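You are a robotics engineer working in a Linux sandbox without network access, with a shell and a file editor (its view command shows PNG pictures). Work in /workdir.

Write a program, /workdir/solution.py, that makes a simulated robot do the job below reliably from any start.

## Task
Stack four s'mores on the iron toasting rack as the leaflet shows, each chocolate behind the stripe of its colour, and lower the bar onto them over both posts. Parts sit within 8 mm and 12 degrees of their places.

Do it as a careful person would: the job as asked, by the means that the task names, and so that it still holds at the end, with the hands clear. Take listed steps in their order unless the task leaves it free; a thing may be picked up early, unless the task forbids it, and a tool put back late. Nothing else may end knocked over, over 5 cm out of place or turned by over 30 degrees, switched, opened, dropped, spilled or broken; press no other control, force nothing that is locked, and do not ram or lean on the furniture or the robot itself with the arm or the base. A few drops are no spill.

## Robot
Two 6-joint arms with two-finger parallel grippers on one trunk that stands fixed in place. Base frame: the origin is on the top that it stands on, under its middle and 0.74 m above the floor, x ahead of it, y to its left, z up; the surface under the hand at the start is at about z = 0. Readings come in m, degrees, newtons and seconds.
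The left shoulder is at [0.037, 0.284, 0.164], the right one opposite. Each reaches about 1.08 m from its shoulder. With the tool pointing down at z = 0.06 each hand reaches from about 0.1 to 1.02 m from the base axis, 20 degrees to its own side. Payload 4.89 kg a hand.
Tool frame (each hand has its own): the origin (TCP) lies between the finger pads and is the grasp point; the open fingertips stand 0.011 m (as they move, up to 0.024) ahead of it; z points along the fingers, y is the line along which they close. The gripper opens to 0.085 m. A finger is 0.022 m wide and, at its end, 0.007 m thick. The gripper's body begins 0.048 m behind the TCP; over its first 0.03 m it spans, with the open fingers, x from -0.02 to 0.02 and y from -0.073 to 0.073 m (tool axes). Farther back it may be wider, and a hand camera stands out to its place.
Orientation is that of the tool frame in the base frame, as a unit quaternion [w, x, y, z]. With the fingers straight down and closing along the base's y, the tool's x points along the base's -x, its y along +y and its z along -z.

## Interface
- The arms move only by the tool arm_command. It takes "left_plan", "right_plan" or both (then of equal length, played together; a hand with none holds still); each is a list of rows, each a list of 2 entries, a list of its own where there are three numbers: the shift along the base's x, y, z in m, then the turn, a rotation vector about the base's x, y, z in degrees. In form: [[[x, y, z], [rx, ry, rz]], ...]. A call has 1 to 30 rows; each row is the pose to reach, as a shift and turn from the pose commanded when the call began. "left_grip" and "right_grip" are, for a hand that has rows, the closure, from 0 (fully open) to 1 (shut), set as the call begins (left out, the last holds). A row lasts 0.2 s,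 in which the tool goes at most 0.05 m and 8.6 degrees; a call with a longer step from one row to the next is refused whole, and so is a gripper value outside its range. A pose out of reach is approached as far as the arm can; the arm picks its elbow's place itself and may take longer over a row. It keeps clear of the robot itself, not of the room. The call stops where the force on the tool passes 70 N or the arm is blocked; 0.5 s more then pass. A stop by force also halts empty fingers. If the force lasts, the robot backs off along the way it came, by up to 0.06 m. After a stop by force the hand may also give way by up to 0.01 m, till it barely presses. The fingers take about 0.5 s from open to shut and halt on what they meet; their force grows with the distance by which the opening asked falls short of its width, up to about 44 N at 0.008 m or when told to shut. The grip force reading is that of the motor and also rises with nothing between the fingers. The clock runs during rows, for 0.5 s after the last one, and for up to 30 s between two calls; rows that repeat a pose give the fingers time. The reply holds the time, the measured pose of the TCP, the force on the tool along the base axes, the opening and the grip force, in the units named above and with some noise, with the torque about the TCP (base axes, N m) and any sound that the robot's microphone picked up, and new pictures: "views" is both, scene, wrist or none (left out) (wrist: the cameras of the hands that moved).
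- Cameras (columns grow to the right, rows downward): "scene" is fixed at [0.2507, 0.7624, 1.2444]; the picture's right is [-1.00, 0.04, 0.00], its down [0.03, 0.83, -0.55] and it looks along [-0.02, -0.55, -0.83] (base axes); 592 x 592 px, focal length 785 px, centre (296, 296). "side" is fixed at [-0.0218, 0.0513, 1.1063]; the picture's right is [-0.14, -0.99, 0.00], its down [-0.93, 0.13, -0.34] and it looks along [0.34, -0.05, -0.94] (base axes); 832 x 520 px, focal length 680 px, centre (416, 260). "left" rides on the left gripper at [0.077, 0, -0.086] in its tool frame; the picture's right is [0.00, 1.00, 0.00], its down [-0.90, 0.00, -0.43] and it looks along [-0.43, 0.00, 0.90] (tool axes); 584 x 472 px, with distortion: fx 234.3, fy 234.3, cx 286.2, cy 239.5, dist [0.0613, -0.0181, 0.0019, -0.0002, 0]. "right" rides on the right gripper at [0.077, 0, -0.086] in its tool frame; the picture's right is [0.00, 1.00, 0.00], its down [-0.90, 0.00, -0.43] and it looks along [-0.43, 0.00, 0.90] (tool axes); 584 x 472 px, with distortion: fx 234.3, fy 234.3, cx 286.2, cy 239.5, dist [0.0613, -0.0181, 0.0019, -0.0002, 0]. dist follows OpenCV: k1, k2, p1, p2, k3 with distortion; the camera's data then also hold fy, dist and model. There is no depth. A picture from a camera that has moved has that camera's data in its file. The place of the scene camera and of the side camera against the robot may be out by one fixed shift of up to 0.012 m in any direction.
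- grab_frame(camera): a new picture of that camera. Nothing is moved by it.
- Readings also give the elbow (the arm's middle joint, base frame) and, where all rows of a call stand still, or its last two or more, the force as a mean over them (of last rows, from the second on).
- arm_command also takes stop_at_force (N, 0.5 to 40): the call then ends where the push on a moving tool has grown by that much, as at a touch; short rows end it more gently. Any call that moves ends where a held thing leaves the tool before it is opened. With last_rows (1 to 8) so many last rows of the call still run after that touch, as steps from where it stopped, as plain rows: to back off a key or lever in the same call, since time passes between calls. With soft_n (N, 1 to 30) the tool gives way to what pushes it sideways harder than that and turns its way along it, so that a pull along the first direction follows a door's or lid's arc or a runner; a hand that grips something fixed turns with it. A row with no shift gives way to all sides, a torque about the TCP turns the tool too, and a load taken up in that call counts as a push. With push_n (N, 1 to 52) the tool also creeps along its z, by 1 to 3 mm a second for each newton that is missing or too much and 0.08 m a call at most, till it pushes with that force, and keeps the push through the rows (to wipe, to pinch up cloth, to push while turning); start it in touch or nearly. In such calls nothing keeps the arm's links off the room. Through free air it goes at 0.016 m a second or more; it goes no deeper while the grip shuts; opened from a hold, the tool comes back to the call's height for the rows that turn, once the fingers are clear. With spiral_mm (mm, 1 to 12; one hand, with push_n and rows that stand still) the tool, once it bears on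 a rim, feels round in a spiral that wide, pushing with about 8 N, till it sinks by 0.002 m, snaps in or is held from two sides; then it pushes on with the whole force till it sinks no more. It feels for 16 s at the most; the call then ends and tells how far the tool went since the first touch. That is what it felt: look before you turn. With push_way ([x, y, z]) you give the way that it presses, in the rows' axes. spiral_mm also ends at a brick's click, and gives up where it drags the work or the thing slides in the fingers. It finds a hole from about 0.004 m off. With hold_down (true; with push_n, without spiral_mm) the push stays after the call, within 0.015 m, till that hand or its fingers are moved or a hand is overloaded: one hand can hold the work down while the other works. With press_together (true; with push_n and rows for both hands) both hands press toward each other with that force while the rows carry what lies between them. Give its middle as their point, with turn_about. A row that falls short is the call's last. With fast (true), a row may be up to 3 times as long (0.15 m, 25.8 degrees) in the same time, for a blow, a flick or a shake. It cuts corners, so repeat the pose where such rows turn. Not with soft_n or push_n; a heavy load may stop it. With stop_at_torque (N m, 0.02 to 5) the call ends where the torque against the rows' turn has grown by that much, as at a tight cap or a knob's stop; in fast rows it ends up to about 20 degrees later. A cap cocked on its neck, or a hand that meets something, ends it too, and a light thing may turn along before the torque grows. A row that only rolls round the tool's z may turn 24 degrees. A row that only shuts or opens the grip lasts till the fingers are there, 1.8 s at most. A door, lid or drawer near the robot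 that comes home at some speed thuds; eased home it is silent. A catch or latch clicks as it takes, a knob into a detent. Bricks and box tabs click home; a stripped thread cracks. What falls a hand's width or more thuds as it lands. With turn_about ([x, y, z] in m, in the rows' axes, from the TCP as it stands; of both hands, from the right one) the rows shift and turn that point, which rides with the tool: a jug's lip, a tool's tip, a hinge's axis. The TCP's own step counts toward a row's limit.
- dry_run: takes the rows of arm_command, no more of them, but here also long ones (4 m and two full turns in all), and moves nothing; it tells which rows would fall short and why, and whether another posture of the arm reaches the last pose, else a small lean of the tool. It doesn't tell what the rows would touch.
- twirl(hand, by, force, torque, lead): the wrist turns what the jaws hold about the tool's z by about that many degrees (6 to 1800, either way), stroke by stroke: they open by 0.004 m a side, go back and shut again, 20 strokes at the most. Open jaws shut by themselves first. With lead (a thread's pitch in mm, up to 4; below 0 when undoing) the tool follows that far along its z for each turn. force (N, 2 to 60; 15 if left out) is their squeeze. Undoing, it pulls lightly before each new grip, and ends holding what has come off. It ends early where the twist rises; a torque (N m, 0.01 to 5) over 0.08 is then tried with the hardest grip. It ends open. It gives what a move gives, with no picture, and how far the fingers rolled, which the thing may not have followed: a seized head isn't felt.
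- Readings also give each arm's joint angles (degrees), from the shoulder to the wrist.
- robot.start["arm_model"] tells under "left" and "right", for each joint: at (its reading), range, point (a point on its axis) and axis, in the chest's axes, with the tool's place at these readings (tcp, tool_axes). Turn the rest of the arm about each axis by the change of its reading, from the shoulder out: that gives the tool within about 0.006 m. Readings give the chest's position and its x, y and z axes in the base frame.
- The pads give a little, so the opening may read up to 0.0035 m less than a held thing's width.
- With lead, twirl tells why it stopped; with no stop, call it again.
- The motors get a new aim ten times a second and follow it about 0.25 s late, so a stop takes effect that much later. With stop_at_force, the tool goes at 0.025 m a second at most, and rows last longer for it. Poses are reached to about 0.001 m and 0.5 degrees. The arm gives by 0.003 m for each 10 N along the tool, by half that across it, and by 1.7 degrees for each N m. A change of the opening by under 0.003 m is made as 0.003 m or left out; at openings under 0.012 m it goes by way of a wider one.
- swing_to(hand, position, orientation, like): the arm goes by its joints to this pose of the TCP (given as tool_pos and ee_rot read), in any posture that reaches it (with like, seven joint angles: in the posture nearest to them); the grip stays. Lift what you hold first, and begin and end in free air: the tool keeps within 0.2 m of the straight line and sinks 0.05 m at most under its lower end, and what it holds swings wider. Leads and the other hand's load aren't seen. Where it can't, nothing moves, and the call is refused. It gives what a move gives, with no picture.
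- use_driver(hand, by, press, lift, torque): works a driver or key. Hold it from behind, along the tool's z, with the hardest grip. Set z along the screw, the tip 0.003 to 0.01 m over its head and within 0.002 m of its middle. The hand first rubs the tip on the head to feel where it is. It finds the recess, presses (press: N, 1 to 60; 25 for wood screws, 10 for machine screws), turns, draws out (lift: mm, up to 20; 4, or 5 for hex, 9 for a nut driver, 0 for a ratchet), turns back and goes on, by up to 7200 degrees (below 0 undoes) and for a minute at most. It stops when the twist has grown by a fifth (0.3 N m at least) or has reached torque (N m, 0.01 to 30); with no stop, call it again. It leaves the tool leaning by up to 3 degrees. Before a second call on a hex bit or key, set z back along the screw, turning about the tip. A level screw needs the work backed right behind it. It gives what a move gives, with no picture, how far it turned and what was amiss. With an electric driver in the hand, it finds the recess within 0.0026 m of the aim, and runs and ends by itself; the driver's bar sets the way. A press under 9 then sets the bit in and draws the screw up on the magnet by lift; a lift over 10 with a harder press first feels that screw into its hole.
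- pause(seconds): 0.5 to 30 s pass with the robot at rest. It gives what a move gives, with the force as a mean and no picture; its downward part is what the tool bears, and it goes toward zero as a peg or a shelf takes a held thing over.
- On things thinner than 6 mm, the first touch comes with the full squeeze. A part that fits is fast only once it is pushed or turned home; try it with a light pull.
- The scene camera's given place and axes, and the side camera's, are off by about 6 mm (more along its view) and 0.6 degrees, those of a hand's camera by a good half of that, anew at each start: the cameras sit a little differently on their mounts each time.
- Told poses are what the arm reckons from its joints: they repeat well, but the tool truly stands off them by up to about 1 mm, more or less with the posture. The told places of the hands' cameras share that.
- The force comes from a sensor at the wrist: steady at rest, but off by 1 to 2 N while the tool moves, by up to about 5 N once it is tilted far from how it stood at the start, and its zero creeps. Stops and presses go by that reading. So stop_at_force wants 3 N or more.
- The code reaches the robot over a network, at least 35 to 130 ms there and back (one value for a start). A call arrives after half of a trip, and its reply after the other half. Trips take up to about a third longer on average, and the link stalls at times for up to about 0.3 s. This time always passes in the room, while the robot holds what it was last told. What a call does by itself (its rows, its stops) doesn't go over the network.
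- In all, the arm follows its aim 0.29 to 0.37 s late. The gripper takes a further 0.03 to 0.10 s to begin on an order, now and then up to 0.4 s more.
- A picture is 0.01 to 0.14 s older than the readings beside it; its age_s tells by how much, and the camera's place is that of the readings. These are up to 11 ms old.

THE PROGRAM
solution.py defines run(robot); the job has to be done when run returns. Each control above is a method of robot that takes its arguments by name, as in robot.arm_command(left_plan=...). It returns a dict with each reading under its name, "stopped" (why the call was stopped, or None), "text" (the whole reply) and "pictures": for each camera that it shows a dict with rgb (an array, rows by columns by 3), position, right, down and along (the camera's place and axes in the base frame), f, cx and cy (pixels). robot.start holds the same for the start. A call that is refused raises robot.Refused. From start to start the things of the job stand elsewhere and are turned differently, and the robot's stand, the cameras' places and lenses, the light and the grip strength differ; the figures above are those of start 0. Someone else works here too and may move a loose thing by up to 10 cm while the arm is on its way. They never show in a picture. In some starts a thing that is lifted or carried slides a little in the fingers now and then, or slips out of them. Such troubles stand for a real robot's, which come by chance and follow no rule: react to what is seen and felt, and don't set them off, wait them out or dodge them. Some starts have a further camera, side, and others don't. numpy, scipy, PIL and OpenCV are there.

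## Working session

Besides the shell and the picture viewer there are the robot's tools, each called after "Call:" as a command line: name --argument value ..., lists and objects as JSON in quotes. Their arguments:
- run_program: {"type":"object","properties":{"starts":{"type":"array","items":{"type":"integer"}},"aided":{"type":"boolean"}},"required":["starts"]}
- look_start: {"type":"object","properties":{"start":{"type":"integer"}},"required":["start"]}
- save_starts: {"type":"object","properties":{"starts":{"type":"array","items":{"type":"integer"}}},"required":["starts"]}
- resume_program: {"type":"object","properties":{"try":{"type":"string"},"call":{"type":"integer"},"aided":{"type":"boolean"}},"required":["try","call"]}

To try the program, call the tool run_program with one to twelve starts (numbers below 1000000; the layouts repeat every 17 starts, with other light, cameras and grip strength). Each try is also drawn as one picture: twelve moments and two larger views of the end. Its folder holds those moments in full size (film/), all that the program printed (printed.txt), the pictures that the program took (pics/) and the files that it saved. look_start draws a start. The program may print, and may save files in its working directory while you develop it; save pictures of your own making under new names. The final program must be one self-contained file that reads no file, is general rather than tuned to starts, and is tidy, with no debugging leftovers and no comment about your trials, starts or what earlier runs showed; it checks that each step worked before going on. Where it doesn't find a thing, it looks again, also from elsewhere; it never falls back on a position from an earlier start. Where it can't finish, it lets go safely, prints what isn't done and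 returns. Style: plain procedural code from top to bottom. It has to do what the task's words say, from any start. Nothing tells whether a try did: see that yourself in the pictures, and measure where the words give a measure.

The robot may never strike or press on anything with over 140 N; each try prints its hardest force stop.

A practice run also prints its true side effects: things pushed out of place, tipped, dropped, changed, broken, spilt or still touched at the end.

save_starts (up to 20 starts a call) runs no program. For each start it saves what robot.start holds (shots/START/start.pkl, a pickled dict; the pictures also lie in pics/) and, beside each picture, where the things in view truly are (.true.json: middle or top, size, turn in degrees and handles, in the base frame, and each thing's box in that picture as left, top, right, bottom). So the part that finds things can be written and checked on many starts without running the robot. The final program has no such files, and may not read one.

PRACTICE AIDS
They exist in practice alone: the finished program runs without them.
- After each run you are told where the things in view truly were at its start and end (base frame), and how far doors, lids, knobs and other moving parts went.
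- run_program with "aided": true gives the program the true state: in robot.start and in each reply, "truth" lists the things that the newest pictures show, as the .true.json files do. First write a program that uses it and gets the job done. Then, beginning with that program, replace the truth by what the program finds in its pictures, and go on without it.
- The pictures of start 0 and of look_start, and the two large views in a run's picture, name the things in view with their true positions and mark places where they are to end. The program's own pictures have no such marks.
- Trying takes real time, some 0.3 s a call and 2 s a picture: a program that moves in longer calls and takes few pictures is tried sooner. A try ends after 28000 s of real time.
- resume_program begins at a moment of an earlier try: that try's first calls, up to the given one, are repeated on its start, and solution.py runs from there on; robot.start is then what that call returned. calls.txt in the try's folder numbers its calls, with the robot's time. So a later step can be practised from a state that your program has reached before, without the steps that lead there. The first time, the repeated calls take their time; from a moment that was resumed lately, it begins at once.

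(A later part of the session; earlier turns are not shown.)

```bash
cd /workdir; cat src/20_search.py src/30_arms.py
```

```text
# ---------------------------------------------------------------- finding things

# Level of a thing's pattern, level of its origin, size of a cell, least score, most guesses in a picture.
SEARCH = {"rack": (PLATE_TOP, 0, 0.003, 0.9, 1), "bar": (0.004, 0, 0.003, 0.55, 1), "leaflet": (0, 0, 0.004, 1.1, 1),
          "cracker": (0.0215, 0.0183, 0.00125, 0.9, 10), "chocolate": (0.021, 0.0185, 0.00125, 0.9, 6),
          "marshmallow": (0.015, 0.015, 0.002, 0.45, 6)}


def from_above(view, z, step, span=0.42):
    """The picture laid out on the level z around the camera: colours, where they hold, and the grid."""
    ticks = np.arange(-span, span, step)
    grid = np.stack(np.meshgrid(ticks + view["pose"][0, 3], ticks + view["pose"][1, 3], [z], indexing="ij"), -1)[:, :, 0]
    pixels = project(view, grid)
    return sample(view["rgb"], pixels), sample(view["free"], pixels) > 0.99, grid


def edge_field(colours, valid):
    """Edges as a doubled angle, of length near one wherever the contrast is clear."""
    level = cv2.blur(colours, (5, 5)) + 10
    gx, gy = (cv2.Sobel(colours, -1, *order) / (8 * level) for order in ((0, 1), (1, 0)))
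    energy = (gx * gx + gy * gy).mean(2)
    field = np.dstack([(gx * gx - gy * gy).mean(2), (2 * gx * gy).mean(2)]) / (energy + 0.03 ** 2)[..., None]
    return field * cv2.erode(valid.astype(np.uint8), np.ones((5, 5)))[..., None]


def mark_field(colours, valid, size, sign, contrast):
    """Marks narrower than size cells that are darker (sign -1) or lighter (1) than what surrounds them."""
    grey = sign * np.log(colours.mean(2) + 10)
    marks = cv2.morphologyEx(grey, cv2.MORPH_TOPHAT, np.ones((size, size), np.uint8))
    return np.minimum(marks / contrast, 1) * cv2.erode(valid.astype(np.uint8), np.ones((size + 2, size + 2)))


def rectangle(length, width, middle=(0, 0), count=120):
    """Points on a rectangle's sides with the angle of each side's normal."""
    corners = np.array([(1, -1), (1, 1), (-1, 1), (-1, -1), (1, -1)]) * (length / 2, width / 2) + middle
    return np.array([(*point, side * np.pi / 2) for side in range(4) for point in np.linspace(
        corners[side], corners[side + 1], max(2, round(count * (width, length)[side % 2] / (2 * length + 2 * width))))])


def best_places(score, grid, apart, least, count):
    """Cells of the highest separate peaks of a score."""
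    size = 2 * round(apart / (grid[1, 0, 0] - grid[0, 0, 0])) + 1
    rows, columns = np.nonzero((score >= cv2.dilate(score, np.ones((size, size)))) & (score > least))
    order = np.argsort(-score[rows, columns])[:count]
    return list(zip(rows[order], columns[order]))


def vote(field, grid, sides, marks, yaws):
    """Best score and yaw in each cell for a flat pattern of sides and weighted marks."""
    step = grid[1, 0, 0] - grid[0, 0, 0]
    half = int(np.linalg.norm(np.vstack([sides, marks])[:, :2], axis=1).max() / step) + 4
    layers = [np.pad(field[..., k].astype(np.float32), half) for k in range(3)]
    best, best_yaw = np.full(field.shape[:2], -9, np.float32), np.zeros(field.shape[:2])
    for yaw in yaws:
        doubled, score = 2 * (sides[:, 2] + np.radians(yaw)), 0
        for layer, points, weights in zip(layers, (sides, sides, marks),
                                          (np.cos(doubled) / len(sides), np.sin(doubled) / len(sides), marks[:, 2])):
            kernel = np.zeros((2 * half + 1, 2 * half + 1), np.float32)
            cells = np.round(points[:, :2] @ turn(z=yaw)[:2, :2].T / step).astype(int) + half
            np.add.at(kernel, tuple(cells.T), weights)
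            score = score + cv2.matchTemplate(layer, cv2.GaussianBlur(kernel, (0, 0), 0.6), cv2.TM_CCORR)
        best_yaw[score > best] = yaw
        best = np.maximum(best, score)
    return best, best_yaw


def weighted(plus, minus):
    return np.array([(*p, 1 / len(plus)) for p in plus] + [(*p, -1 / len(minus)) for p in minus])


def round_score(view, field, grid):
    """How well the silhouette of a standing marshmallow fits each cell."""
    step = grid[1, 0, 0] - grid[0, 0, 0]
    slant = (grid[..., :2] - view["pose"][:2, 3]) / (view["pose"][2, 3] - grid[0, 0, 2])
    cells = np.dstack(np.indices(grid.shape[:2]))
    field = cv2.GaussianBlur(field, (0, 0), 0.8)
    votes = []
    for normal in disc((0, 0, 0), 1, 24)[:, :2]:
        sweep = np.clip(4 * (slant @ normal), -1, 1)[..., None] * slant
        found = sample(field, (cells + (0.016 * normal + 0.012 * sweep) / step)[..., ::-1])
        votes.append(found @ np.float32([normal[0] ** 2 - normal[1] ** 2, 2 * normal[0] * normal[1]]))
    return np.mean(votes, 0)


def pattern(kind, view, colours, valid):
    """How a flat thing looks from above: its marks in the picture, its sides, its weighted marks, its yaws."""
    if kind == "cracker":
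        between = list(product((-0.021, -0.007, 0.007, 0.021), repeat=2))
        return (mark_field(colours, valid, 5, -1, 0.08), rectangle(0.055, 0.055), weighted(DOTS, between),
                np.arange(0, 90, 6))
    if kind == "chocolate":
        groove = np.linspace(-0.016, 0.016, 12)
        marks = weighted([(t, 0) for t in groove] + [(0, t) for t in groove],
                         list(product((-0.013, -0.007, 0.007, 0.013), repeat=2)))
        return mark_field(colours, valid, 7, -1, 0.2), rectangle(0.039, 0.039), marks, np.arange(0, 90, 7.5)
    if kind == "rack":
        along = [x + t for x in BAYS for t in np.linspace(-0.014, 0.014, 5)]
        brackets = [(x + a, b) for x in BAYS for a, b in product((-0.03, 0.03), repeat=2)]
        marks = weighted(brackets + [(x, STRIPE_Y) for x in along], [(x, -STRIPE_Y - 0.008) for x in along])
        return (mark_field(colours, valid, 7, 1, 0.3), rectangle(0.39, 0.094, (0, -0.005), 300), marks,
                np.arange(0, 360, 2.5))
    if kind == "bar":
        eyes = [(x + 0.0115 * np.cos(a), 0.0115 * np.sin(a), a) for x in POSTS for a in np.arange(0, 6.28, 0.16)]
        marks = weighted([(x, 0) for x in POSTS], [(x, 0) for x in BAYS]) * (1, 1, 0.3)
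        return (mark_field(colours, valid, 5, -1, 0.5), np.vstack([rectangle(0.33, 0.0166, count=200), eyes]), marks,
                np.arange(0, 180, 1.5))
    foot = np.linspace(-0.21, 0.21, 100)
    beside = [(0.012, side * y) for side in (-1, 1) for y in np.linspace(0.225, 0.26, 20)]
    white = np.minimum(colours.min(2) / np.percentile(view["rgb"].min(2), 95), 1) * valid
    return (white, np.column_stack([0 * foot, foot, 0 * foot]),
            weighted([(0.012, y) for y in foot], [(-0.012, y) for y in foot] + beside), np.arange(-45, 45, 2))


def guesses(view, kind, lift):
    """Rough poses at which one picture may show a thing of this kind, lying that much higher than usual."""
    level, middle, step, least, count = SEARCH[kind]
    colours, valid, grid = from_above(view, level + lift, step, min(0.45, 1.4 * view["pose"][2, 3]))
    field = edge_field(colours, valid)
    if kind == "marshmallow":
        score, yaw = round_score(view, field, grid), np.zeros(valid.shape)
    else:
        marked, *rest = pattern(kind, view, colours, valid)
        score, yaw = vote(np.dstack([field, marked]), grid, *rest)
    return [(score[cell], frame((*grid[cell][:2], middle + lift), turn(z=yaw[cell])))
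            for cell in best_places(score, grid, 0.02, least, count)]


def showing(views, pose, kind, share=0.55):
    """The views in which the gripper and the picture's border leave enough of a thing free."""
    points = apply(pose, np.vstack([body for body, _, _ in SHAPES[kind]]))
    return [view for view in views if sample(view["free"], project(view, points)[None]).mean() >= share]


def likeness(view, pose, kind):
    """How well a thing's outline, and its marks if it has any, lie on the edges in a picture, 0 to 1."""
    edges = find_edges(view, pose, SHAPES[kind], 2)
    if kind in ("cracker", "chocolate"):
        return np.sqrt(match(edges, edges["piece"] == 0) * match(edges, edges["piece"] > 0))
    return match(edges)


def stands_out(view, pose):
    """Share of a marshmallow's outline that is lighter inside than outside."""
    points, _ = outline(view, pose, SHAPES["marshmallow"][0][0], 0.003)
    inside, outside = sample(view["rgb"], project(view, apply(pose, [0.8 * points, 1.2 * points]))).mean(2)
    return np.mean(inside > outside + 5)


def quality(views, pose, kind, loose=False):
    """A thing's likeness in the two views that show it best; a loose marshmallow has to stand out, too."""
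    scores = sorted(likeness(view, pose, kind) * (stands_out(view, pose) if loose and kind == "marshmallow" else 1)
                    for view in views)[-2:]
    return np.mean(scores) * (1 if len(scores) == 2 else 0.9) if scores else 0.0


def levelled(pose):
    return frame(pose[:3, 3], turn(z=yaw_of(pose)))


def slide_to_fit(views, pose, kind, reaches=(8, 5, 3, 2)):
    """Refines a pose along the table only."""
    round_one = kind == "marshmallow" and tilt_of(pose) < 1
    return fit_pose(views, pose, SHAPES[kind], (0.004, 0.004, 0, 0, 0, 0 if round_one else 4), reaches)


def settle(views, pose, kind):
    """Fits a piece of food in all directions; where it stands level or on a known top, it is held to that."""
    pose = fit_pose(views, pose, SHAPES[kind], (0.004, 0.004, 0.004, 8, 8, 8), (3, 2))
    if tilt_of(pose) < (11 if kind == "marshmallow" else 5):
        pose = fit_pose(views, levelled(pose), SHAPES[kind], (0.004, 0.004, 0.004, 0, 0, 4), (2,))
        off = min(np.array([0, BOARD_TOP, RAIL_TOP]) + HEIGHT[kind] / 2 - pose[2, 3], key=abs)
        if abs(off) < 0.002:
            pose = slide_to_fit(views, shifted(pose, (0, 0, off)), kind, (2,))
    return pose


def work_out(views, view, guess, kind):
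    """Makes a pose that fits all views of a guess from one view."""
    shape, eye = SHAPES[kind], view["pose"][:3, 3]
    if kind not in HEIGHT:
        return fit_pose(views, guess, shape, (0.01, 0.01, 0, 0, 0, 3), (12, 8, 5, 3, 2))
    ray = (guess[:3, 3] - eye) / (guess[2, 3] - eye[2])
    on_ray = [shifted(guess, ray * lift) for lift in np.arange(-0.015, 0.025, 0.0075)]
    pose = max(on_ray, key=lambda trial: sum(match(find_edges(other, trial, shape, 3)) for other in views))
    pose = fit_pose(views, pose, shape, (0.005, 0.005, 0.005, 0, 0, 8), (5, 3))
    if kind == "marshmallow":
        axes = [np.eye(3)] + [turn(z=yaw) @ turn(y=90) for yaw in (0, 45, 90, 135)]
        tried = [fit_pose(views, frame(pose[:3, 3], rotation), shape, (0.004, 0.004, 0.004, 20, 20, 20), (4, 3))
                 for rotation in axes]
        pose = max(tried, key=lambda trial: sum(likeness(other, trial, kind) for other in views))
    return settle(views, pose, kind)


def find(views, kind, count, taken=(), lift=0.0):
    """Up to count things of a kind, apart from each other and from the known ones, given as kind and pose."""
    guessed = [(score, view, guess) for view in views for score, guess in guesses(view, kind, lift)]
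    found, tried = [], []
    for _, view, guess in sorted(guessed, key=lambda entry: -entry[0]):
        others = showing(views, guess, kind, 0.55 if kind in HEIGHT else 0.3)
        if len(found) == count or not others or any(gap(guess, other) < 0.008 for other in tried):
            continue
        tried.append(guess)
        pose = work_out(others, view, guess, kind)
        apart = all(gap(pose, other) > 0.024 or pose[2, 3] - other[2, 3] > (0.03 if name == kind else 0.005)
                    for name, other in [*taken, *((kind, other) for other in found)])
        if apart and pose[2, 3] > -0.001 and quality(others, pose, kind, loose=True) > 0.64:
            found.append(pose)
    return found


def brightness(views, pose, points):
    """Lightness of a patch in the view that has the least glare on it."""
    pixels = [(view, project(view, apply(pose, points))[None]) for view in views]
    return min((np.median(sample(view["rgb"], at)[..., 1]) for view, at in pixels
                if sample(view["free"], at).min() > 0.99), default=np.nan)


# ---------------------------------------------------------------- room for the arms and hands

SIDE = {"left": 1, "right": -1}

# Points on the things, for keeping the hand clear of them.
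SOLIDS = {
    "rack": np.vstack([lattice((x, 0, POST_TOP / 2), (0.007, 0.007, POST_TOP)) for x in POSTS]),
    "cracker": lattice((0, 0, 0), (0.056, 0.056, 0.0065)),
    "chocolate": lattice((0, 0, 0), (0.04, 0.04, 0.007)),
    "marshmallow": barrel(0, [(0.006, -0.015), (0.013, -0.015), (0.016, -0.009), (0.016, 0), (0.016, 0.009),
                              (0.013, 0.015), (0.006, 0.015)], 16),
    "bar": np.vstack([lattice((0, 0, HANDLE_TOP), (0.077, 0.018, 0)), lattice((0, 0, EYE_TOP), (0.38, 0.02, 0))]),
    "leaflet": lattice((0, 0, 0.15), (0, 0.42, 0.3), 0.012) @ turn(y=27).T,
    "trunk": lattice((0.05, 0, 0.07), (0.1, 0.1, 0.14), 0.02),
}


def arm_foot(hand):
    return np.array([0.06, 0.42 * SIDE[hand], 0.164])


def strain(hand, tool):
    """How near a pose brings the arm to its limits: 0 where it is easy, infinite where it can't be had."""
    wrist = tool[:3, 3] - 0.242 * tool[:3, 2] - arm_foot(hand)
    pan = np.arctan2(wrist[1], wrist[0]) + SIDE[hand] * np.arcsin(0.134 / max(np.hypot(*wrist[:2]), 0.135))
    ahead = np.array([np.cos(pan), np.sin(pan), 0])
    link = np.cross(tool[:3, 2], (-ahead[1], ahead[0], 0))
    link /= np.linalg.norm(link)
    forearm = wrist - 0.1 * link
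    near, roll = forearm @ ahead, np.degrees(np.arctan2(tool[:3, 1] @ link, -tool[:3, 0] @ link))
    used = np.array([(0.17 - near) / 0.065, (np.hypot(near, forearm[2]) - 0.76) / 0.045, (abs(roll) - 140) / 27,
                     (abs(np.degrees(pan)) - 65) / 60])
    return np.inf if used.max() > 1 else 3 * (np.maximum(used, 0) ** 2).sum()


def hand_boxes(width, opening):
    """Lowest and highest corners of the boxes that hold one half of a hand that closes from opening to width."""
    tip = tip_depth(width)
    return np.array([[(-0.011, width / 2, tip - 0.033), (0.011, opening / 2 + 0.008, tip)],
                     [(-0.016, width / 2, tip - 0.05), (0.016, opening / 2 + 0.026, tip - 0.033)],
                     [(-0.02, width / 2, -0.048), (0.02, min(opening / 2 + 0.04, 0.073), tip - 0.05)],
                     [(-0.02, 0, -0.08), (0.02, 0.073, -0.048)],
                     [(-0.057, 0, -0.125), (0.1, 0.028, -0.075)],
                     [(-0.048, 0, -0.3), (0.048, 0.048, -0.08)]])


def clearance(tool, boxes, points):
    """Least distance from the hand to the points, and from all but the pads to what lies flat on the table."""
    local = (points - tool[:3, 3]) @ tool[:3, :3]
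    local[:, 1] = np.abs(local[:, 1])
    local = local[(local[:, 1] < boxes[:, 1, 1].max() + 0.03) & (np.abs(local[:, 0]) < np.abs(boxes[..., 0]).max() + 0.03)]
    outside = np.maximum(boxes[:, 0] - local[:, None], local[:, None] - boxes[:, 1]).max(2)
    corners = boxes[1:6] * tool[2, :3]
    corners[..., 1] = -np.abs(corners[..., 1])
    return min(outside.min(initial=0.03), tool[2, 3] + corners.min(1).sum(1).min() - RAIL_TOP)


def stacked(world):
    """Kind and pose of each part on the rack."""
    return [(part["kind"], world["rack"] @ part["seat"]) for stack in world["stacks"] for part in stack]


def obstacles(world, without=None):
    bodies = [(thing["kind"], thing["pose"]) for thing in world["loose"] if thing is not without]
    bodies += [(kind, world[kind]) for kind in ("rack", "bar", "leaflet") if world[kind] is not None]
    return np.vstack([apply(pose, SOLIDS[kind]) for kind, pose in bodies + stacked(world) + [("trunk", frame())]])


# ---------------------------------------------------------------- moving

def tool_pose(world, hand):
    w, x, y, z = world["now"][hand + "_ee_rot"]
    return frame(world["now"][hand + "_tool_pos"], Rotation.from_quat([x, y, z, w]).as_matrix())


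def rows_of(start, path):
    return [[(pose[:3, 3] - start[:3, 3]).tolist(), turn_of(pose[:3, :3] @ start[:3, :3].T).tolist()] for pose in path]


def follow(world, paths, opening=None, look=False, **options):
    """Takes each hand along its poses; tells why the arms were stopped, if they were."""
    starts = {hand: tool_pose(world, hand) for hand in paths}
    count = max(len(path) for path in paths.values())
    paths = {hand: path + path[-1:] * (count - len(path)) for hand, path in paths.items()}
    for first in range(0, count, 28):
        orders = {hand + "_plan": rows_of(starts[hand], path[first:first + 28]) for hand, path in paths.items()}
        if opening is not None and first == 0:
            orders.update({hand + "_grip": 1 - opening / 0.085 for hand in paths})
        if look and first + 28 >= count:
            orders["views"] = "wrist"
        reply = world["robot"].arm_command(**orders, **options)
        world["now"].update(reply)
        if reply["stopped"]:
            return reply["stopped"]
        starts = {hand: path[min(first + 27, count - 1)] for hand, path in paths.items()}
    return None


def move(world, paths, opening=None, look=False):
    """Follows the paths through free air and checks that the hands got there; gives the views if asked."""
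    stopped = follow(world, {hand: path + path[-1:] * 2 for hand, path in paths.items()}, opening, look)
    if stopped:
        raise Trouble(f"the arm was stopped: {stopped}")
    for hand, path in paths.items():
        reached = tool_pose(world, hand)
        if (np.linalg.norm(reached[:3, 3] - path[-1][:3, 3]) > 0.006
                or np.linalg.norm(turn_of(reached[:3, :3] @ path[-1][:3, :3].T)) > 3):
            world["refused"].append((hand, path[-1]))
            raise Trouble(f"the {hand} arm fell short")
    return [view_of(world, hand) for hand in paths if look]


def view_of(world, hand):
    now, mount = world["now"], world["mounts"].get(hand, frame())
    return make_view(hand, now["pictures"][hand], tool_pose(world, hand), now[hand + "_grip_width"], mount)


def straight(a, b, step=0.02):
    """Poses on the line from a to b."""
    shift, twist = b[:3, 3] - a[:3, 3], turn_of(b[:3, :3] @ a[:3, :3].T)
    count = int(np.ceil(max(np.linalg.norm(shift) / step, np.linalg.norm(twist) / 4, 1)))
    return [frame(a[:3, 3] + shift * t, turn(*(twist * t)) @ a[:3, :3]) for t in np.arange(1, count + 1) / count]


def sweep(hand, a, b, extra_turn):
    """Poses from a to b on a curve round the arm's foot, starting and ending gently."""
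    def numbers(pose):
        x, y, z = pose[:3, 3] - arm_foot(hand)
        swing = np.cross((0, 0, -1), pose[:3, 2])
        swing *= np.degrees(np.arccos(min(1, -pose[2, 2]))) / (np.linalg.norm(swing) + 1e-9)
        heading = yaw_of(turn(*-swing) @ pose[:3, :3] @ pointing_down(0).T)
        return np.array([np.hypot(x, y), np.arctan2(y, x), z, heading, *swing])

    def pose_of(radius, bearing, z, heading, *swing):
        return frame(arm_foot(hand) + (radius * np.cos(bearing), radius * np.sin(bearing), z),
                     turn(*swing) @ pointing_down(heading))

    start = numbers(a)
    change = numbers(b) - start
    change[3] = wrap(change[3]) - np.sign(wrap(change[3])) * extra_turn
    length = np.linalg.norm(change[:3] * (1, start[0] + max(change[0], 0), 1))
    count = int(np.ceil(max(length / 0.04, (abs(change[3]) + np.linalg.norm(change[4:])) / 6.3, 1))) + 3
    pace = np.minimum(np.minimum(np.arange(count), np.arange(count)[::-1]) + 1, 4)
    return [pose_of(*(start + change * share)) for share in np.cumsum(pace) / pace.sum()]


def route(world, hand, a, b, boxes, without=None):
    """A path from a up, over the things on the table, and down to b."""
    points = obstacles(world, without)
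    for level, extra_turn in product((0.1, 0.125, 0.15, 0.2, 0.26, 0.33), (0, 360)):
        up, over = (raised(pose, max(0, level - pose[2, 3])) for pose in (a, b))
        across = sweep(hand, up, over, extra_turn)
        if all(strain(hand, pose) < np.inf and clearance(pose, boxes, points) > 0.014 for pose in across[2:-2]):
            return straight(a, up) + across + straight(over, b)
    return None


def travel(world, goals, opening=None, look=False):
    """Takes empty hands to their goals."""
    paths = {hand: route(world, hand, tool_pose(world, hand), goal, hand_boxes(0.03, 0.085))
             for hand, goal in goals.items()}
    if None in paths.values():
        raise Trouble("there is no clear way for the arm")
    return move(world, paths, opening, look)


def park(world, hand):
    goal = frame((0.36, 0.5 * SIDE[hand], 0.55), pointing_down(0))
    if np.linalg.norm(tool_pose(world, hand)[:3, 3] - goal[:3, 3]) > 0.02:
        travel(world, {hand: goal})


def other_hand(hand):
    return "left" if hand == "right" else "right"


def lower(world, hand, goal, look=False):
    """Comes down to a pose, slowly at the end and stopping at a touch; gives the height that is left."""
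    start = tool_pose(world, hand)
    over = raised(goal, max(start[2, 3] - goal[2, 3], 0))
    near = raised(goal, min(over[2, 3] - goal[2, 3], 0.008))
    path = straight(start, over, 0.004) + straight(over, near, 0.005) + straight(near, goal, 0.0016) + [goal]
    stopped = follow(world, {hand: path}, look=look, stop_at_force=3.5)
    return tool_pose(world, hand)[2, 3] - goal[2, 3], stopped


def set_fingers(world, hand, opening):
    follow(world, {hand: [tool_pose(world, hand)] * 2}, opening)
```

```bash
cd /workdir; cat src/40_survey.py src/50_stack.py
```

```text
# ---------------------------------------------------------------- the survey

# Rounds of camera stations: x, z and lean of both hands, y of the left and of the right one.
ROUNDS = ([(0.44, 0.25, 0, 0.42, -0.15), (0.44, 0.25, 0, 0.15, -0.42),
           (0.335, 0.22, 25, 0.15, -0.42), (0.335, 0.22, 25, 0.42, -0.15)],
          [(0.33, 0.24, 25, 0.56, -0.02), (0.35, 0.2, 12, 0.28, -0.28), (0.33, 0.24, 25, 0.02, -0.56),
           (0.46, 0.3, -10, 0.0, -0.56), (0.46, 0.3, -10, 0.29, -0.29), (0.46, 0.3, -10, 0.56, 0.0)])
GROOVE_FREE = [(x, y, 0.0035) for x, y in product((-0.012, -0.008, 0.008, 0.012), repeat=2)]


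def still_there(views, pose, kind, least=0.66):
    """A known thing's refined pose, or None where the views no longer show it there."""
    views = showing(views, pose, kind, 0.55 if kind in HEIGHT else 0.3) if pose is not None else []
    if not views:
        return None
    fitted = slide_to_fit(views, pose, kind, (4, 3, 2))
    return fitted if gap(fitted, pose) < 0.004 and quality(views, fitted, kind) > least else None


def lock_on(view, rack):
    """The rack's pose as one view has it, whose camera may sit a centimetre off."""
    trials = [fit_pose([view], rack @ frame((x, y, 0)), SHAPES["rack"], (0.004, 0.004, 0.004, 0.5, 0.5, 1), (8, 5, 3))
              for x, y in product((-0.01, 0, 0.01), (-0.012, -0.006, 0, 0.006, 0.012))]
    return max(trials, key=lambda trial: likeness(view, trial, "rack"))


def calibrate(world, hand, views):
    """Finds how a hand's camera truly sits, from pictures of the rack taken with the hand turned three ways."""
    park(world, other_hand(hand))
    outward = world["rack"][:2, 3] - arm_foot(hand)[:2]
    spot = arm_foot(hand)[:2] + outward * max(1, 0.3 / np.linalg.norm(outward))
    near = [travel(world, {hand: frame((spot[0] + ahead, spot[1], 0.16), pointing_down(yaw))}, look=True)[0]
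            for yaw, ahead in ((-90, 0.01), (0, 0.07), (90, 0.01))]
    used = near + showing([view for view in views if view["hand"] == hand], world["rack"], "rack", 0.45)
    sigma = np.array([0.004] * 3 + [0.5] * 3 + [0.006, 0.006, 1.5])
    stripes = np.array([(x, y, PLATE_TOP) for x in BAYS for y in (STRIPE_Y, -STRIPE_Y)])
    seen = [project(view, apply(lock_on(view, world["rack"]), stripes)) for view in near]

    def scenes(d):
        rack = nudged(world["rack"], np.array([d[6], d[7], 0, 0, 0, d[8]]))
        return [(dict(view, pose=view["told"] @ frame(d[:3], turn(*d[3:6]))), rack, SHAPES["rack"]) for view in used]

    def misses(d):
        return np.concatenate([d / sigma] + [(project(view, apply(rack, stripes)) - pixels).ravel()
                                             for (view, rack, _), pixels in zip(scenes(d), seen)])

    d = fit(scenes, sigma, (5, 4, 3, 2, 2), least_squares(misses, 0 * sigma, x_scale=sigma, loss="soft_l1").x)
    if min(likeness(view, rack, "rack") for view, rack, _ in scenes(d)[:3]) < 0.72:
        raise Trouble("the rack is not where it was seen")
    world["mounts"][hand], world["rack"] = frame(d[:3], turn(*d[3:6])), scenes(d)[0][1]
    views += near
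    for view in views:
        view["pose"] = view["told"] @ world["mounts"].get(view["hand"], frame())


def read_stripes(world, views):
    """Notes which bays take white chocolate: the two with the lighter stripes."""
    along = np.linspace(-0.014, 0.014, 8)
    shades = [brightness(views, world["rack"], [(x + t, STRIPE_Y, PLATE_TOP) for t in along]) for x in BAYS]
    if not np.sort(shades)[2] > 1.15 * np.sort(shades)[1] or np.isnan(shades).any():
        raise Trouble("the colours of the stripes can't be told apart")
    world["white_bays"] = [shade > np.median(shades) for shade in shades]


def missing(world, kind):
    known = [thing["kind"] for thing in world["loose"]] + [known_kind for known_kind, _ in stacked(world)]
    return 4 * LAYERS.count(kind) - known.count(kind)


def recheck_food(world, views):
    """Forgets the loose parts, and the tops of stacks, that are no longer where they were."""
    poses = [still_there(views, thing["pose"], thing["kind"]) for thing in world["loose"]]
    world["loose"] = [dict(thing, pose=pose, views=views) for thing, pose in zip(world["loose"], poses)
                      if pose is not None]
    for stack in world["stacks"]:
        shown = [still_there(views, world["rack"] @ part["seat"], part["kind"], 0.55) is not None for part in stack]
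        if any(shown) or len(stack) == 1:
            del stack[max(np.flatnonzero(shown) + 1, default=0):]


def find_food(world, views):
    """Adds the parts that are not known yet to the loose ones."""
    for lift, kind in product((0, -0.015, 0.025), HEIGHT):
        if missing(world, kind):
            taken = [(thing["kind"], thing["pose"]) for thing in world["loose"]] + stacked(world)
            for pose in find(views, kind, missing(world, kind), taken, lift):
                shade = brightness(views, pose, GROOVE_FREE)
                world["loose"].append({"kind": kind, "pose": pose, "views": views, "shade": shade})
    shades = sorted(thing["shade"] for thing in world["loose"] if thing["kind"] == "chocolate")
    if len(shades) == 4:
        world["white_above"] = np.sqrt(shades[1] * shades[2])


def rough_rack(views):
    """The rack's pose from the one view that shows it best, or None."""
    guessed = [(score, view, guess) for view in views for score, guess in guesses(view, "rack", 0)]
    score, view, guess = max(guessed, key=lambda entry: entry[0], default=(0, None, None))
    return work_out([view], view, guess, "rack") if score > 1.2 else None


def survey(world):
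    """Brings the knowledge of where things are up to date, looking from more places while any is missing."""
    views = []
    for stations in ROUNDS:
        for x, z, lean, *ys in stations:
            views += travel(world, {hand: frame((x, y, z), pointing_down(0, lean)) for hand, y in zip(SIDE, ys)},
                            0.085, look=True)
        if len(world["mounts"]) < len(SIDE):
            world["rack"] = rough_rack(views)
            if world["rack"] is None:
                continue
            for hand in SIDE:
                calibrate(world, hand, views)
            park(world, "right")
        for kind in ("leaflet", "rack", "bar"):
            world[kind] = still_there(views, world[kind], kind)
            if world[kind] is None:
                world[kind] = next(iter(find(views, kind, 1)), None)
        if world["rack"] is None:
            continue
        if world["white_bays"] is None:
            read_stripes(world, views)
        recheck_food(world, views)
        find_food(world, views)
        if world["bar"] is not None and not any(missing(world, kind) for kind in HEIGHT):
            break
    if world["rack"] is None:
        raise Trouble("the rack is not to be seen")


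# ---------------------------------------------------------------- planning a move

GRIP = {"cracker": 0.0535, "chocolate": 0.0375, "marshmallow": 0.027, "bar": 0.008}
PLAY = 0.012
LEANS = (0, 12, -12, 22, -22, 32, -32, 40, -40, 48, -48)
HOVER = 0.04


def seat(bay, layer):
    """Where a part belongs, in the rack's frame."""
    below = sum(HEIGHT[kind] for kind in LAYERS[:layer])
    return frame((BAYS[bay], 0, PLATE_TOP + below + HEIGHT[LAYERS[layer]] / 2))


def suits(world, thing, bay):
    """Whether a part is the one that a bay needs next."""
    stack = world["stacks"][bay]
    return (len(stack) < len(LAYERS) and thing["kind"] == LAYERS[len(stack)]
            and (thing["kind"] != "chocolate" or (thing["shade"] > world["white_above"]) == world["white_bays"][bay]))


def twins(pose, kind):
    """The poses in which a part fills the same room; the fingers are to close along the y axis of one of them."""
    if kind != "marshmallow" or tilt_of(pose) < 1:
        step = {"marshmallow": 30, "bar": 180}.get(kind, 90)
        return [pose @ frame(rotation=turn(z=yaw)) for yaw in range(0, 360, step)]
    level = np.cross((0, 0, 1), pose[:3, 2])
    level /= np.linalg.norm(level)
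    return [frame(pose[:3, 3], np.column_stack([np.cross(y, z), y, z]))
            for z in (pose[:3, 2], -pose[:3, 2]) for y in (level, -level)]


def hold(kind, lean):
    """The tool's pose in the frame of the part that it holds. The fingertips end above the part's underside."""
    axes = pointing_down(0, lean)
    if kind == "marshmallow":
        tips = 0.005 * axes[:, 2]
    else:
        underside = 0.005 if kind == "bar" else -HEIGHT[kind] / 2
        tips = np.array([0, 0, underside + 0.0005 + 0.011 * abs(axes[2, 0])])
    return frame(tips - tip_depth(WIDTH[kind]) * axes[:, 2], axes)


def burden(world, hand, tool, kind, points):
    """How awkward it is for a hand to grip or free a part at this pose; infinite where it can't."""
    lean = np.degrees(np.arccos(np.clip(-tool[2, 2], -1, 1)))
    cost = strain(hand, tool) + (lean / 15) ** 2 if lean < 63 else np.inf
    if cost == np.inf or any(hand == who and gap(tool, pose) < 0.015 and np.abs(tool - pose)[:3, :3].max() < 0.1
                             for who, pose in world["refused"]):
        return np.inf
    room = clearance(tool, hand_boxes(WIDTH[kind], WIDTH[kind] + PLAY), points)
    return cost + 600 * max(0.007 - room, 0) if room > 0 else np.inf


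def covered(pose, kind, points):
    """Whether something lies in the room of a part at this pose, or above it."""
    local = np.abs(apply(inverse(levelled(pose)), points[points[:, 2] > pose[2, 3]])[:, :2])
    reach = np.linalg.norm(local, axis=1) if kind == "marshmallow" else local.max(1)
    return bool((reach < WIDTH[kind] / 2 - 0.003).any())


def ways(world, kind, poses, points, crosswise=None):
    """For each hand and lean, the cost and the best of the poses. The fingers had best close along crosswise."""
    best = {}
    for hand, lean in product(SIDE, LEANS):
        grip = hold(kind, lean)
        costs = [burden(world, hand, pose @ grip, kind, points)
                 + (0 if crosswise is None else 3 - 3 * abs(pose[:3, 1] @ crosswise)) for pose in poses]
        best[hand, lean] = min(costs), poses[int(np.argmin(costs))]
    return best


def plan(world, layer):
    """The next move for a layer, chosen so that the moves that are left stay easy; None if there is none."""
    kind = LAYERS[layer]
    things = [thing for thing in world["loose"] if thing["kind"] == kind]
    bays = [bay for bay, stack in enumerate(world["stacks"]) if len(stack) == layer]
    picks = [ways(world, kind, twins(thing["pose"], kind), obstacles(world, thing)) for thing in things]
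    costs, moves = np.full((len(things), len(bays)), 1000.0), {}
    for column, bay in enumerate(bays):
        goal = world["rack"] @ seat(bay, layer)
        lying_there = min(things, key=lambda thing: gap(thing["pose"], goal), default=None)
        places = ways(world, kind, twins(goal, kind), obstacles(world, lying_there), world["rack"][:3, 1])
        for row, (thing, pick) in enumerate(zip(things, picks)):
            points = obstacles(world, thing)
            if suits(world, thing, bay) and not covered(goal, kind, points) and not covered(thing["pose"], kind, points):
                total = {way: pick[way][0] + places[way][0] + 0.5 * (way[0] != world["hand"]) for way in pick}
                way = min(total, key=total.get)
                costs[row, column] = min(total[way], 1000)
                moves[row, column] = {"thing": thing, "bay": bay, "hand": way[0], "hold": hold(kind, way[1]),
                                      "from": pick[way][1], "to": places[way][1]}
    chosen = min(zip(*linear_sum_assignment(costs)), key=lambda cell: costs[cell], default=None)
    return moves[chosen] if chosen and costs[chosen] < 1000 else None


def loaded_boxes(kind, grip):
    """The boxes of a hand with one more for the part that it holds."""
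    points = apply(inverse(grip), SOLIDS[kind])
    return np.concatenate([hand_boxes(WIDTH[kind], WIDTH[kind]), [[points.min(0), points.max(0)]]])


def can_do(world, job):
    """Whether the arm has a way to the part and on to its place; a pose that it lacks is noted as refused."""
    hand, thing = job["hand"], job["thing"]
    start = here = tool_pose(world, hand)
    path = []
    for end in ("from", "to"):
        tool = job[end] @ job["hold"]
        boxes = hand_boxes(0.03, 0.085) if end == "from" else loaded_boxes(thing["kind"], job["hold"])
        leg = route(world, hand, here, raised(tool, HOVER), boxes, thing if end == "to" else None)
        if leg:
            path += [leg[k] for k in np.linspace(0, len(leg) - 1, 10).astype(int)] + [tool]
        if not leg or "fall short" in world["robot"].dry_run(**{hand + "_plan": rows_of(start, path)})["text"]:
            world["refused"].append((hand, tool))
            return False
        here = raised(tool, HOVER)
    return True


# ---------------------------------------------------------------- stacking

def without_parts(view, parts):
    """A view in which the parts, given as kind and pose, are masked out."""
    free = view["free"].copy()
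    for kind, pose in parts:
        for body, _, _ in SHAPES[kind]:
            blot(view, free, apply(pose, body))
    return dict(view, free=free)


def see_rack(world, view, held=()):
    """The rack's pose in a view from just above it."""
    view = without_parts(view, stacked(world) + list(held))
    rack = fit_pose([view], world["rack"], SHAPES["rack"], (0.0005, 0.0005, 0, 0, 0, 0.1), (4, 3, 2))
    if likeness(view, rack, "rack") < 0.55 or gap(rack, world["rack"]) > 0.003:
        raise Trouble("the rack has moved")
    return rack


def see_again(view, pose, kind, within):
    """A part's pose in a view from close by, where it is about where it should be."""
    seen = slide_to_fit([view], pose, kind)
    if likeness(view, seen, kind) < 0.6 or gap(seen, pose) > within:
        raise Trouble(f"the {kind} is not where it was")
    return seen


def pick_up(world, job):
    """Grips a part and lifts it; notes the tool pose at which it can be put back."""
    hand, thing, kind = job["hand"], job["thing"], job["thing"]["kind"]
    view, = travel(world, {hand: raised(job["from"] @ job["hold"], HOVER)}, WIDTH[kind] + PLAY, look=True)
    pose = see_again(view, job["from"], kind, 0.01)
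    pose = settle(showing(thing["views"], pose, kind) + [view], job["from"], kind)
    pose = see_again(view, min(twins(pose, kind), key=lambda twin: np.abs(twin - job["from"]).sum()), kind, 0.003)
    left, _ = lower(world, hand, pose @ job["hold"], look=True)
    if left > (0.008 if kind == "marshmallow" else 0.002):
        world["refused"].append((hand, pose @ job["hold"]))
        raise Trouble(f"the fingers met something beside the {kind}")
    thing["pose"] = pose = see_again(view_of(world, hand), pose, kind, 0.003)
    set_fingers(world, hand, GRIP[kind])
    tool = tool_pose(world, hand)
    world["held"] = {"hand": hand, "kind": kind, "back": tool, "hold": job["hold"]}
    if not holding(world):
        raise Trouble(f"the fingers missed the {kind}")
    job["hold"] = inverse(shifted(pose, tool[:3, 1] * ((tool[:3, 3] - pose[:3, 3]) @ tool[:3, 1]))) @ tool


def holding(world):
    held = world["held"]
    return world["now"][held["hand"] + "_grasp_force"] > 0.8


def let_go(world, look=False):
    """Opens the fingers and draws the hand back."""
    hand, kind = world["held"]["hand"], world["held"]["kind"]
    set_fingers(world, hand, WIDTH[kind] + PLAY)
    world["held"] = None
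    tool = tool_pose(world, hand)
    return move(world, {hand: straight(tool, raised(tool, HOVER), 0.01)}, look=look)


def nearest_twin(goal, pose, kind):
    """The goal, turned about the vertical to that of its twins which is nearest to the pose."""
    off = wrap(yaw_of(pose) - yaw_of(goal))
    return goal @ frame(rotation=turn(z=off if kind == "marshmallow" else 90 * round(off / 90)))


def see_in_hand(view, expected, kind):
    """The pose of the part between the fingers."""
    pose = fit_pose([view], expected, SHAPES[kind], (0.003, 0.003, 0.002, 0, 0, 0), (8, 5, 3, 2))
    if likeness(view, pose, kind) < 0.55:
        raise Trouble(f"the {kind} has slipped in the fingers")
    return pose


def set_down(world, job, layer):
    """Carries the held part to its bay, sets it down there and gives its pose as seen afterwards."""
    hand, thing, kind = job["hand"], job["thing"], job["thing"]["kind"]
    path = route(world, hand, tool_pose(world, hand), raised(job["to"] @ job["hold"], HOVER),
                 loaded_boxes(kind, job["hold"]), thing)
    if not path:
        raise Trouble("there is no clear way to the rack")
    view, = move(world, {hand: path}, look=True)
    if not holding(world):
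        raise Trouble(f"the {kind} has slipped out of the fingers")
    pose = see_in_hand(view, view["tool"] @ inverse(job["hold"]), kind)
    goal = nearest_twin(see_rack(world, view, [(kind, pose)]) @ seat(job["bay"], layer), pose, kind)
    left, _ = lower(world, hand, raised(goal, 0.0005) @ inverse(pose) @ view["tool"])
    if left > 0.003:
        raise Trouble(f"the {kind} met something above its place")
    thing["pose"] = goal
    view, = let_go(world, look=True)
    thing.update(pose=see_again(view, goal, kind, 0.012), views=[view])


def accept(world, thing):
    """Counts a loose part as stacked if it sits well on a bay that needs it."""
    local = inverse(world["rack"]) @ thing["pose"]
    for bay, stack in enumerate(world["stacks"]):
        if suits(world, thing, bay):
            goal = seat(bay, len(stack))
            if (gap(local, goal) < 0.005 and abs(local[2, 3] - goal[2, 3]) < 0.002 and tilt_of(local) < 1
                    and (thing["kind"] == "marshmallow" or abs(wrap(yaw_of(local), 90)) < 7)):
                stack.append(dict(thing, seat=local))
                world["loose"] = [other for other in world["loose"] if other is not thing]


def stack_all(world):
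    """Builds the four s'mores, one layer on all of them before the next."""
    for thing in sorted(world["loose"], key=lambda thing: thing["pose"][2, 3]):
        accept(world, thing)
    for _ in range(80):
        layer = min(len(stack) for stack in world["stacks"])
        if layer == len(LAYERS):
            return
        job = plan(world, layer)
        if job is None:
            raise Trouble(f"no {LAYERS[layer]} can be brought to the rack")
        park(world, other_hand(job["hand"]))
        if can_do(world, job):
            world["hand"] = job["hand"]
            pick_up(world, job)
            set_down(world, job, layer)
            accept(world, job["thing"])
    raise Trouble("the parts do not stay in their places")
```

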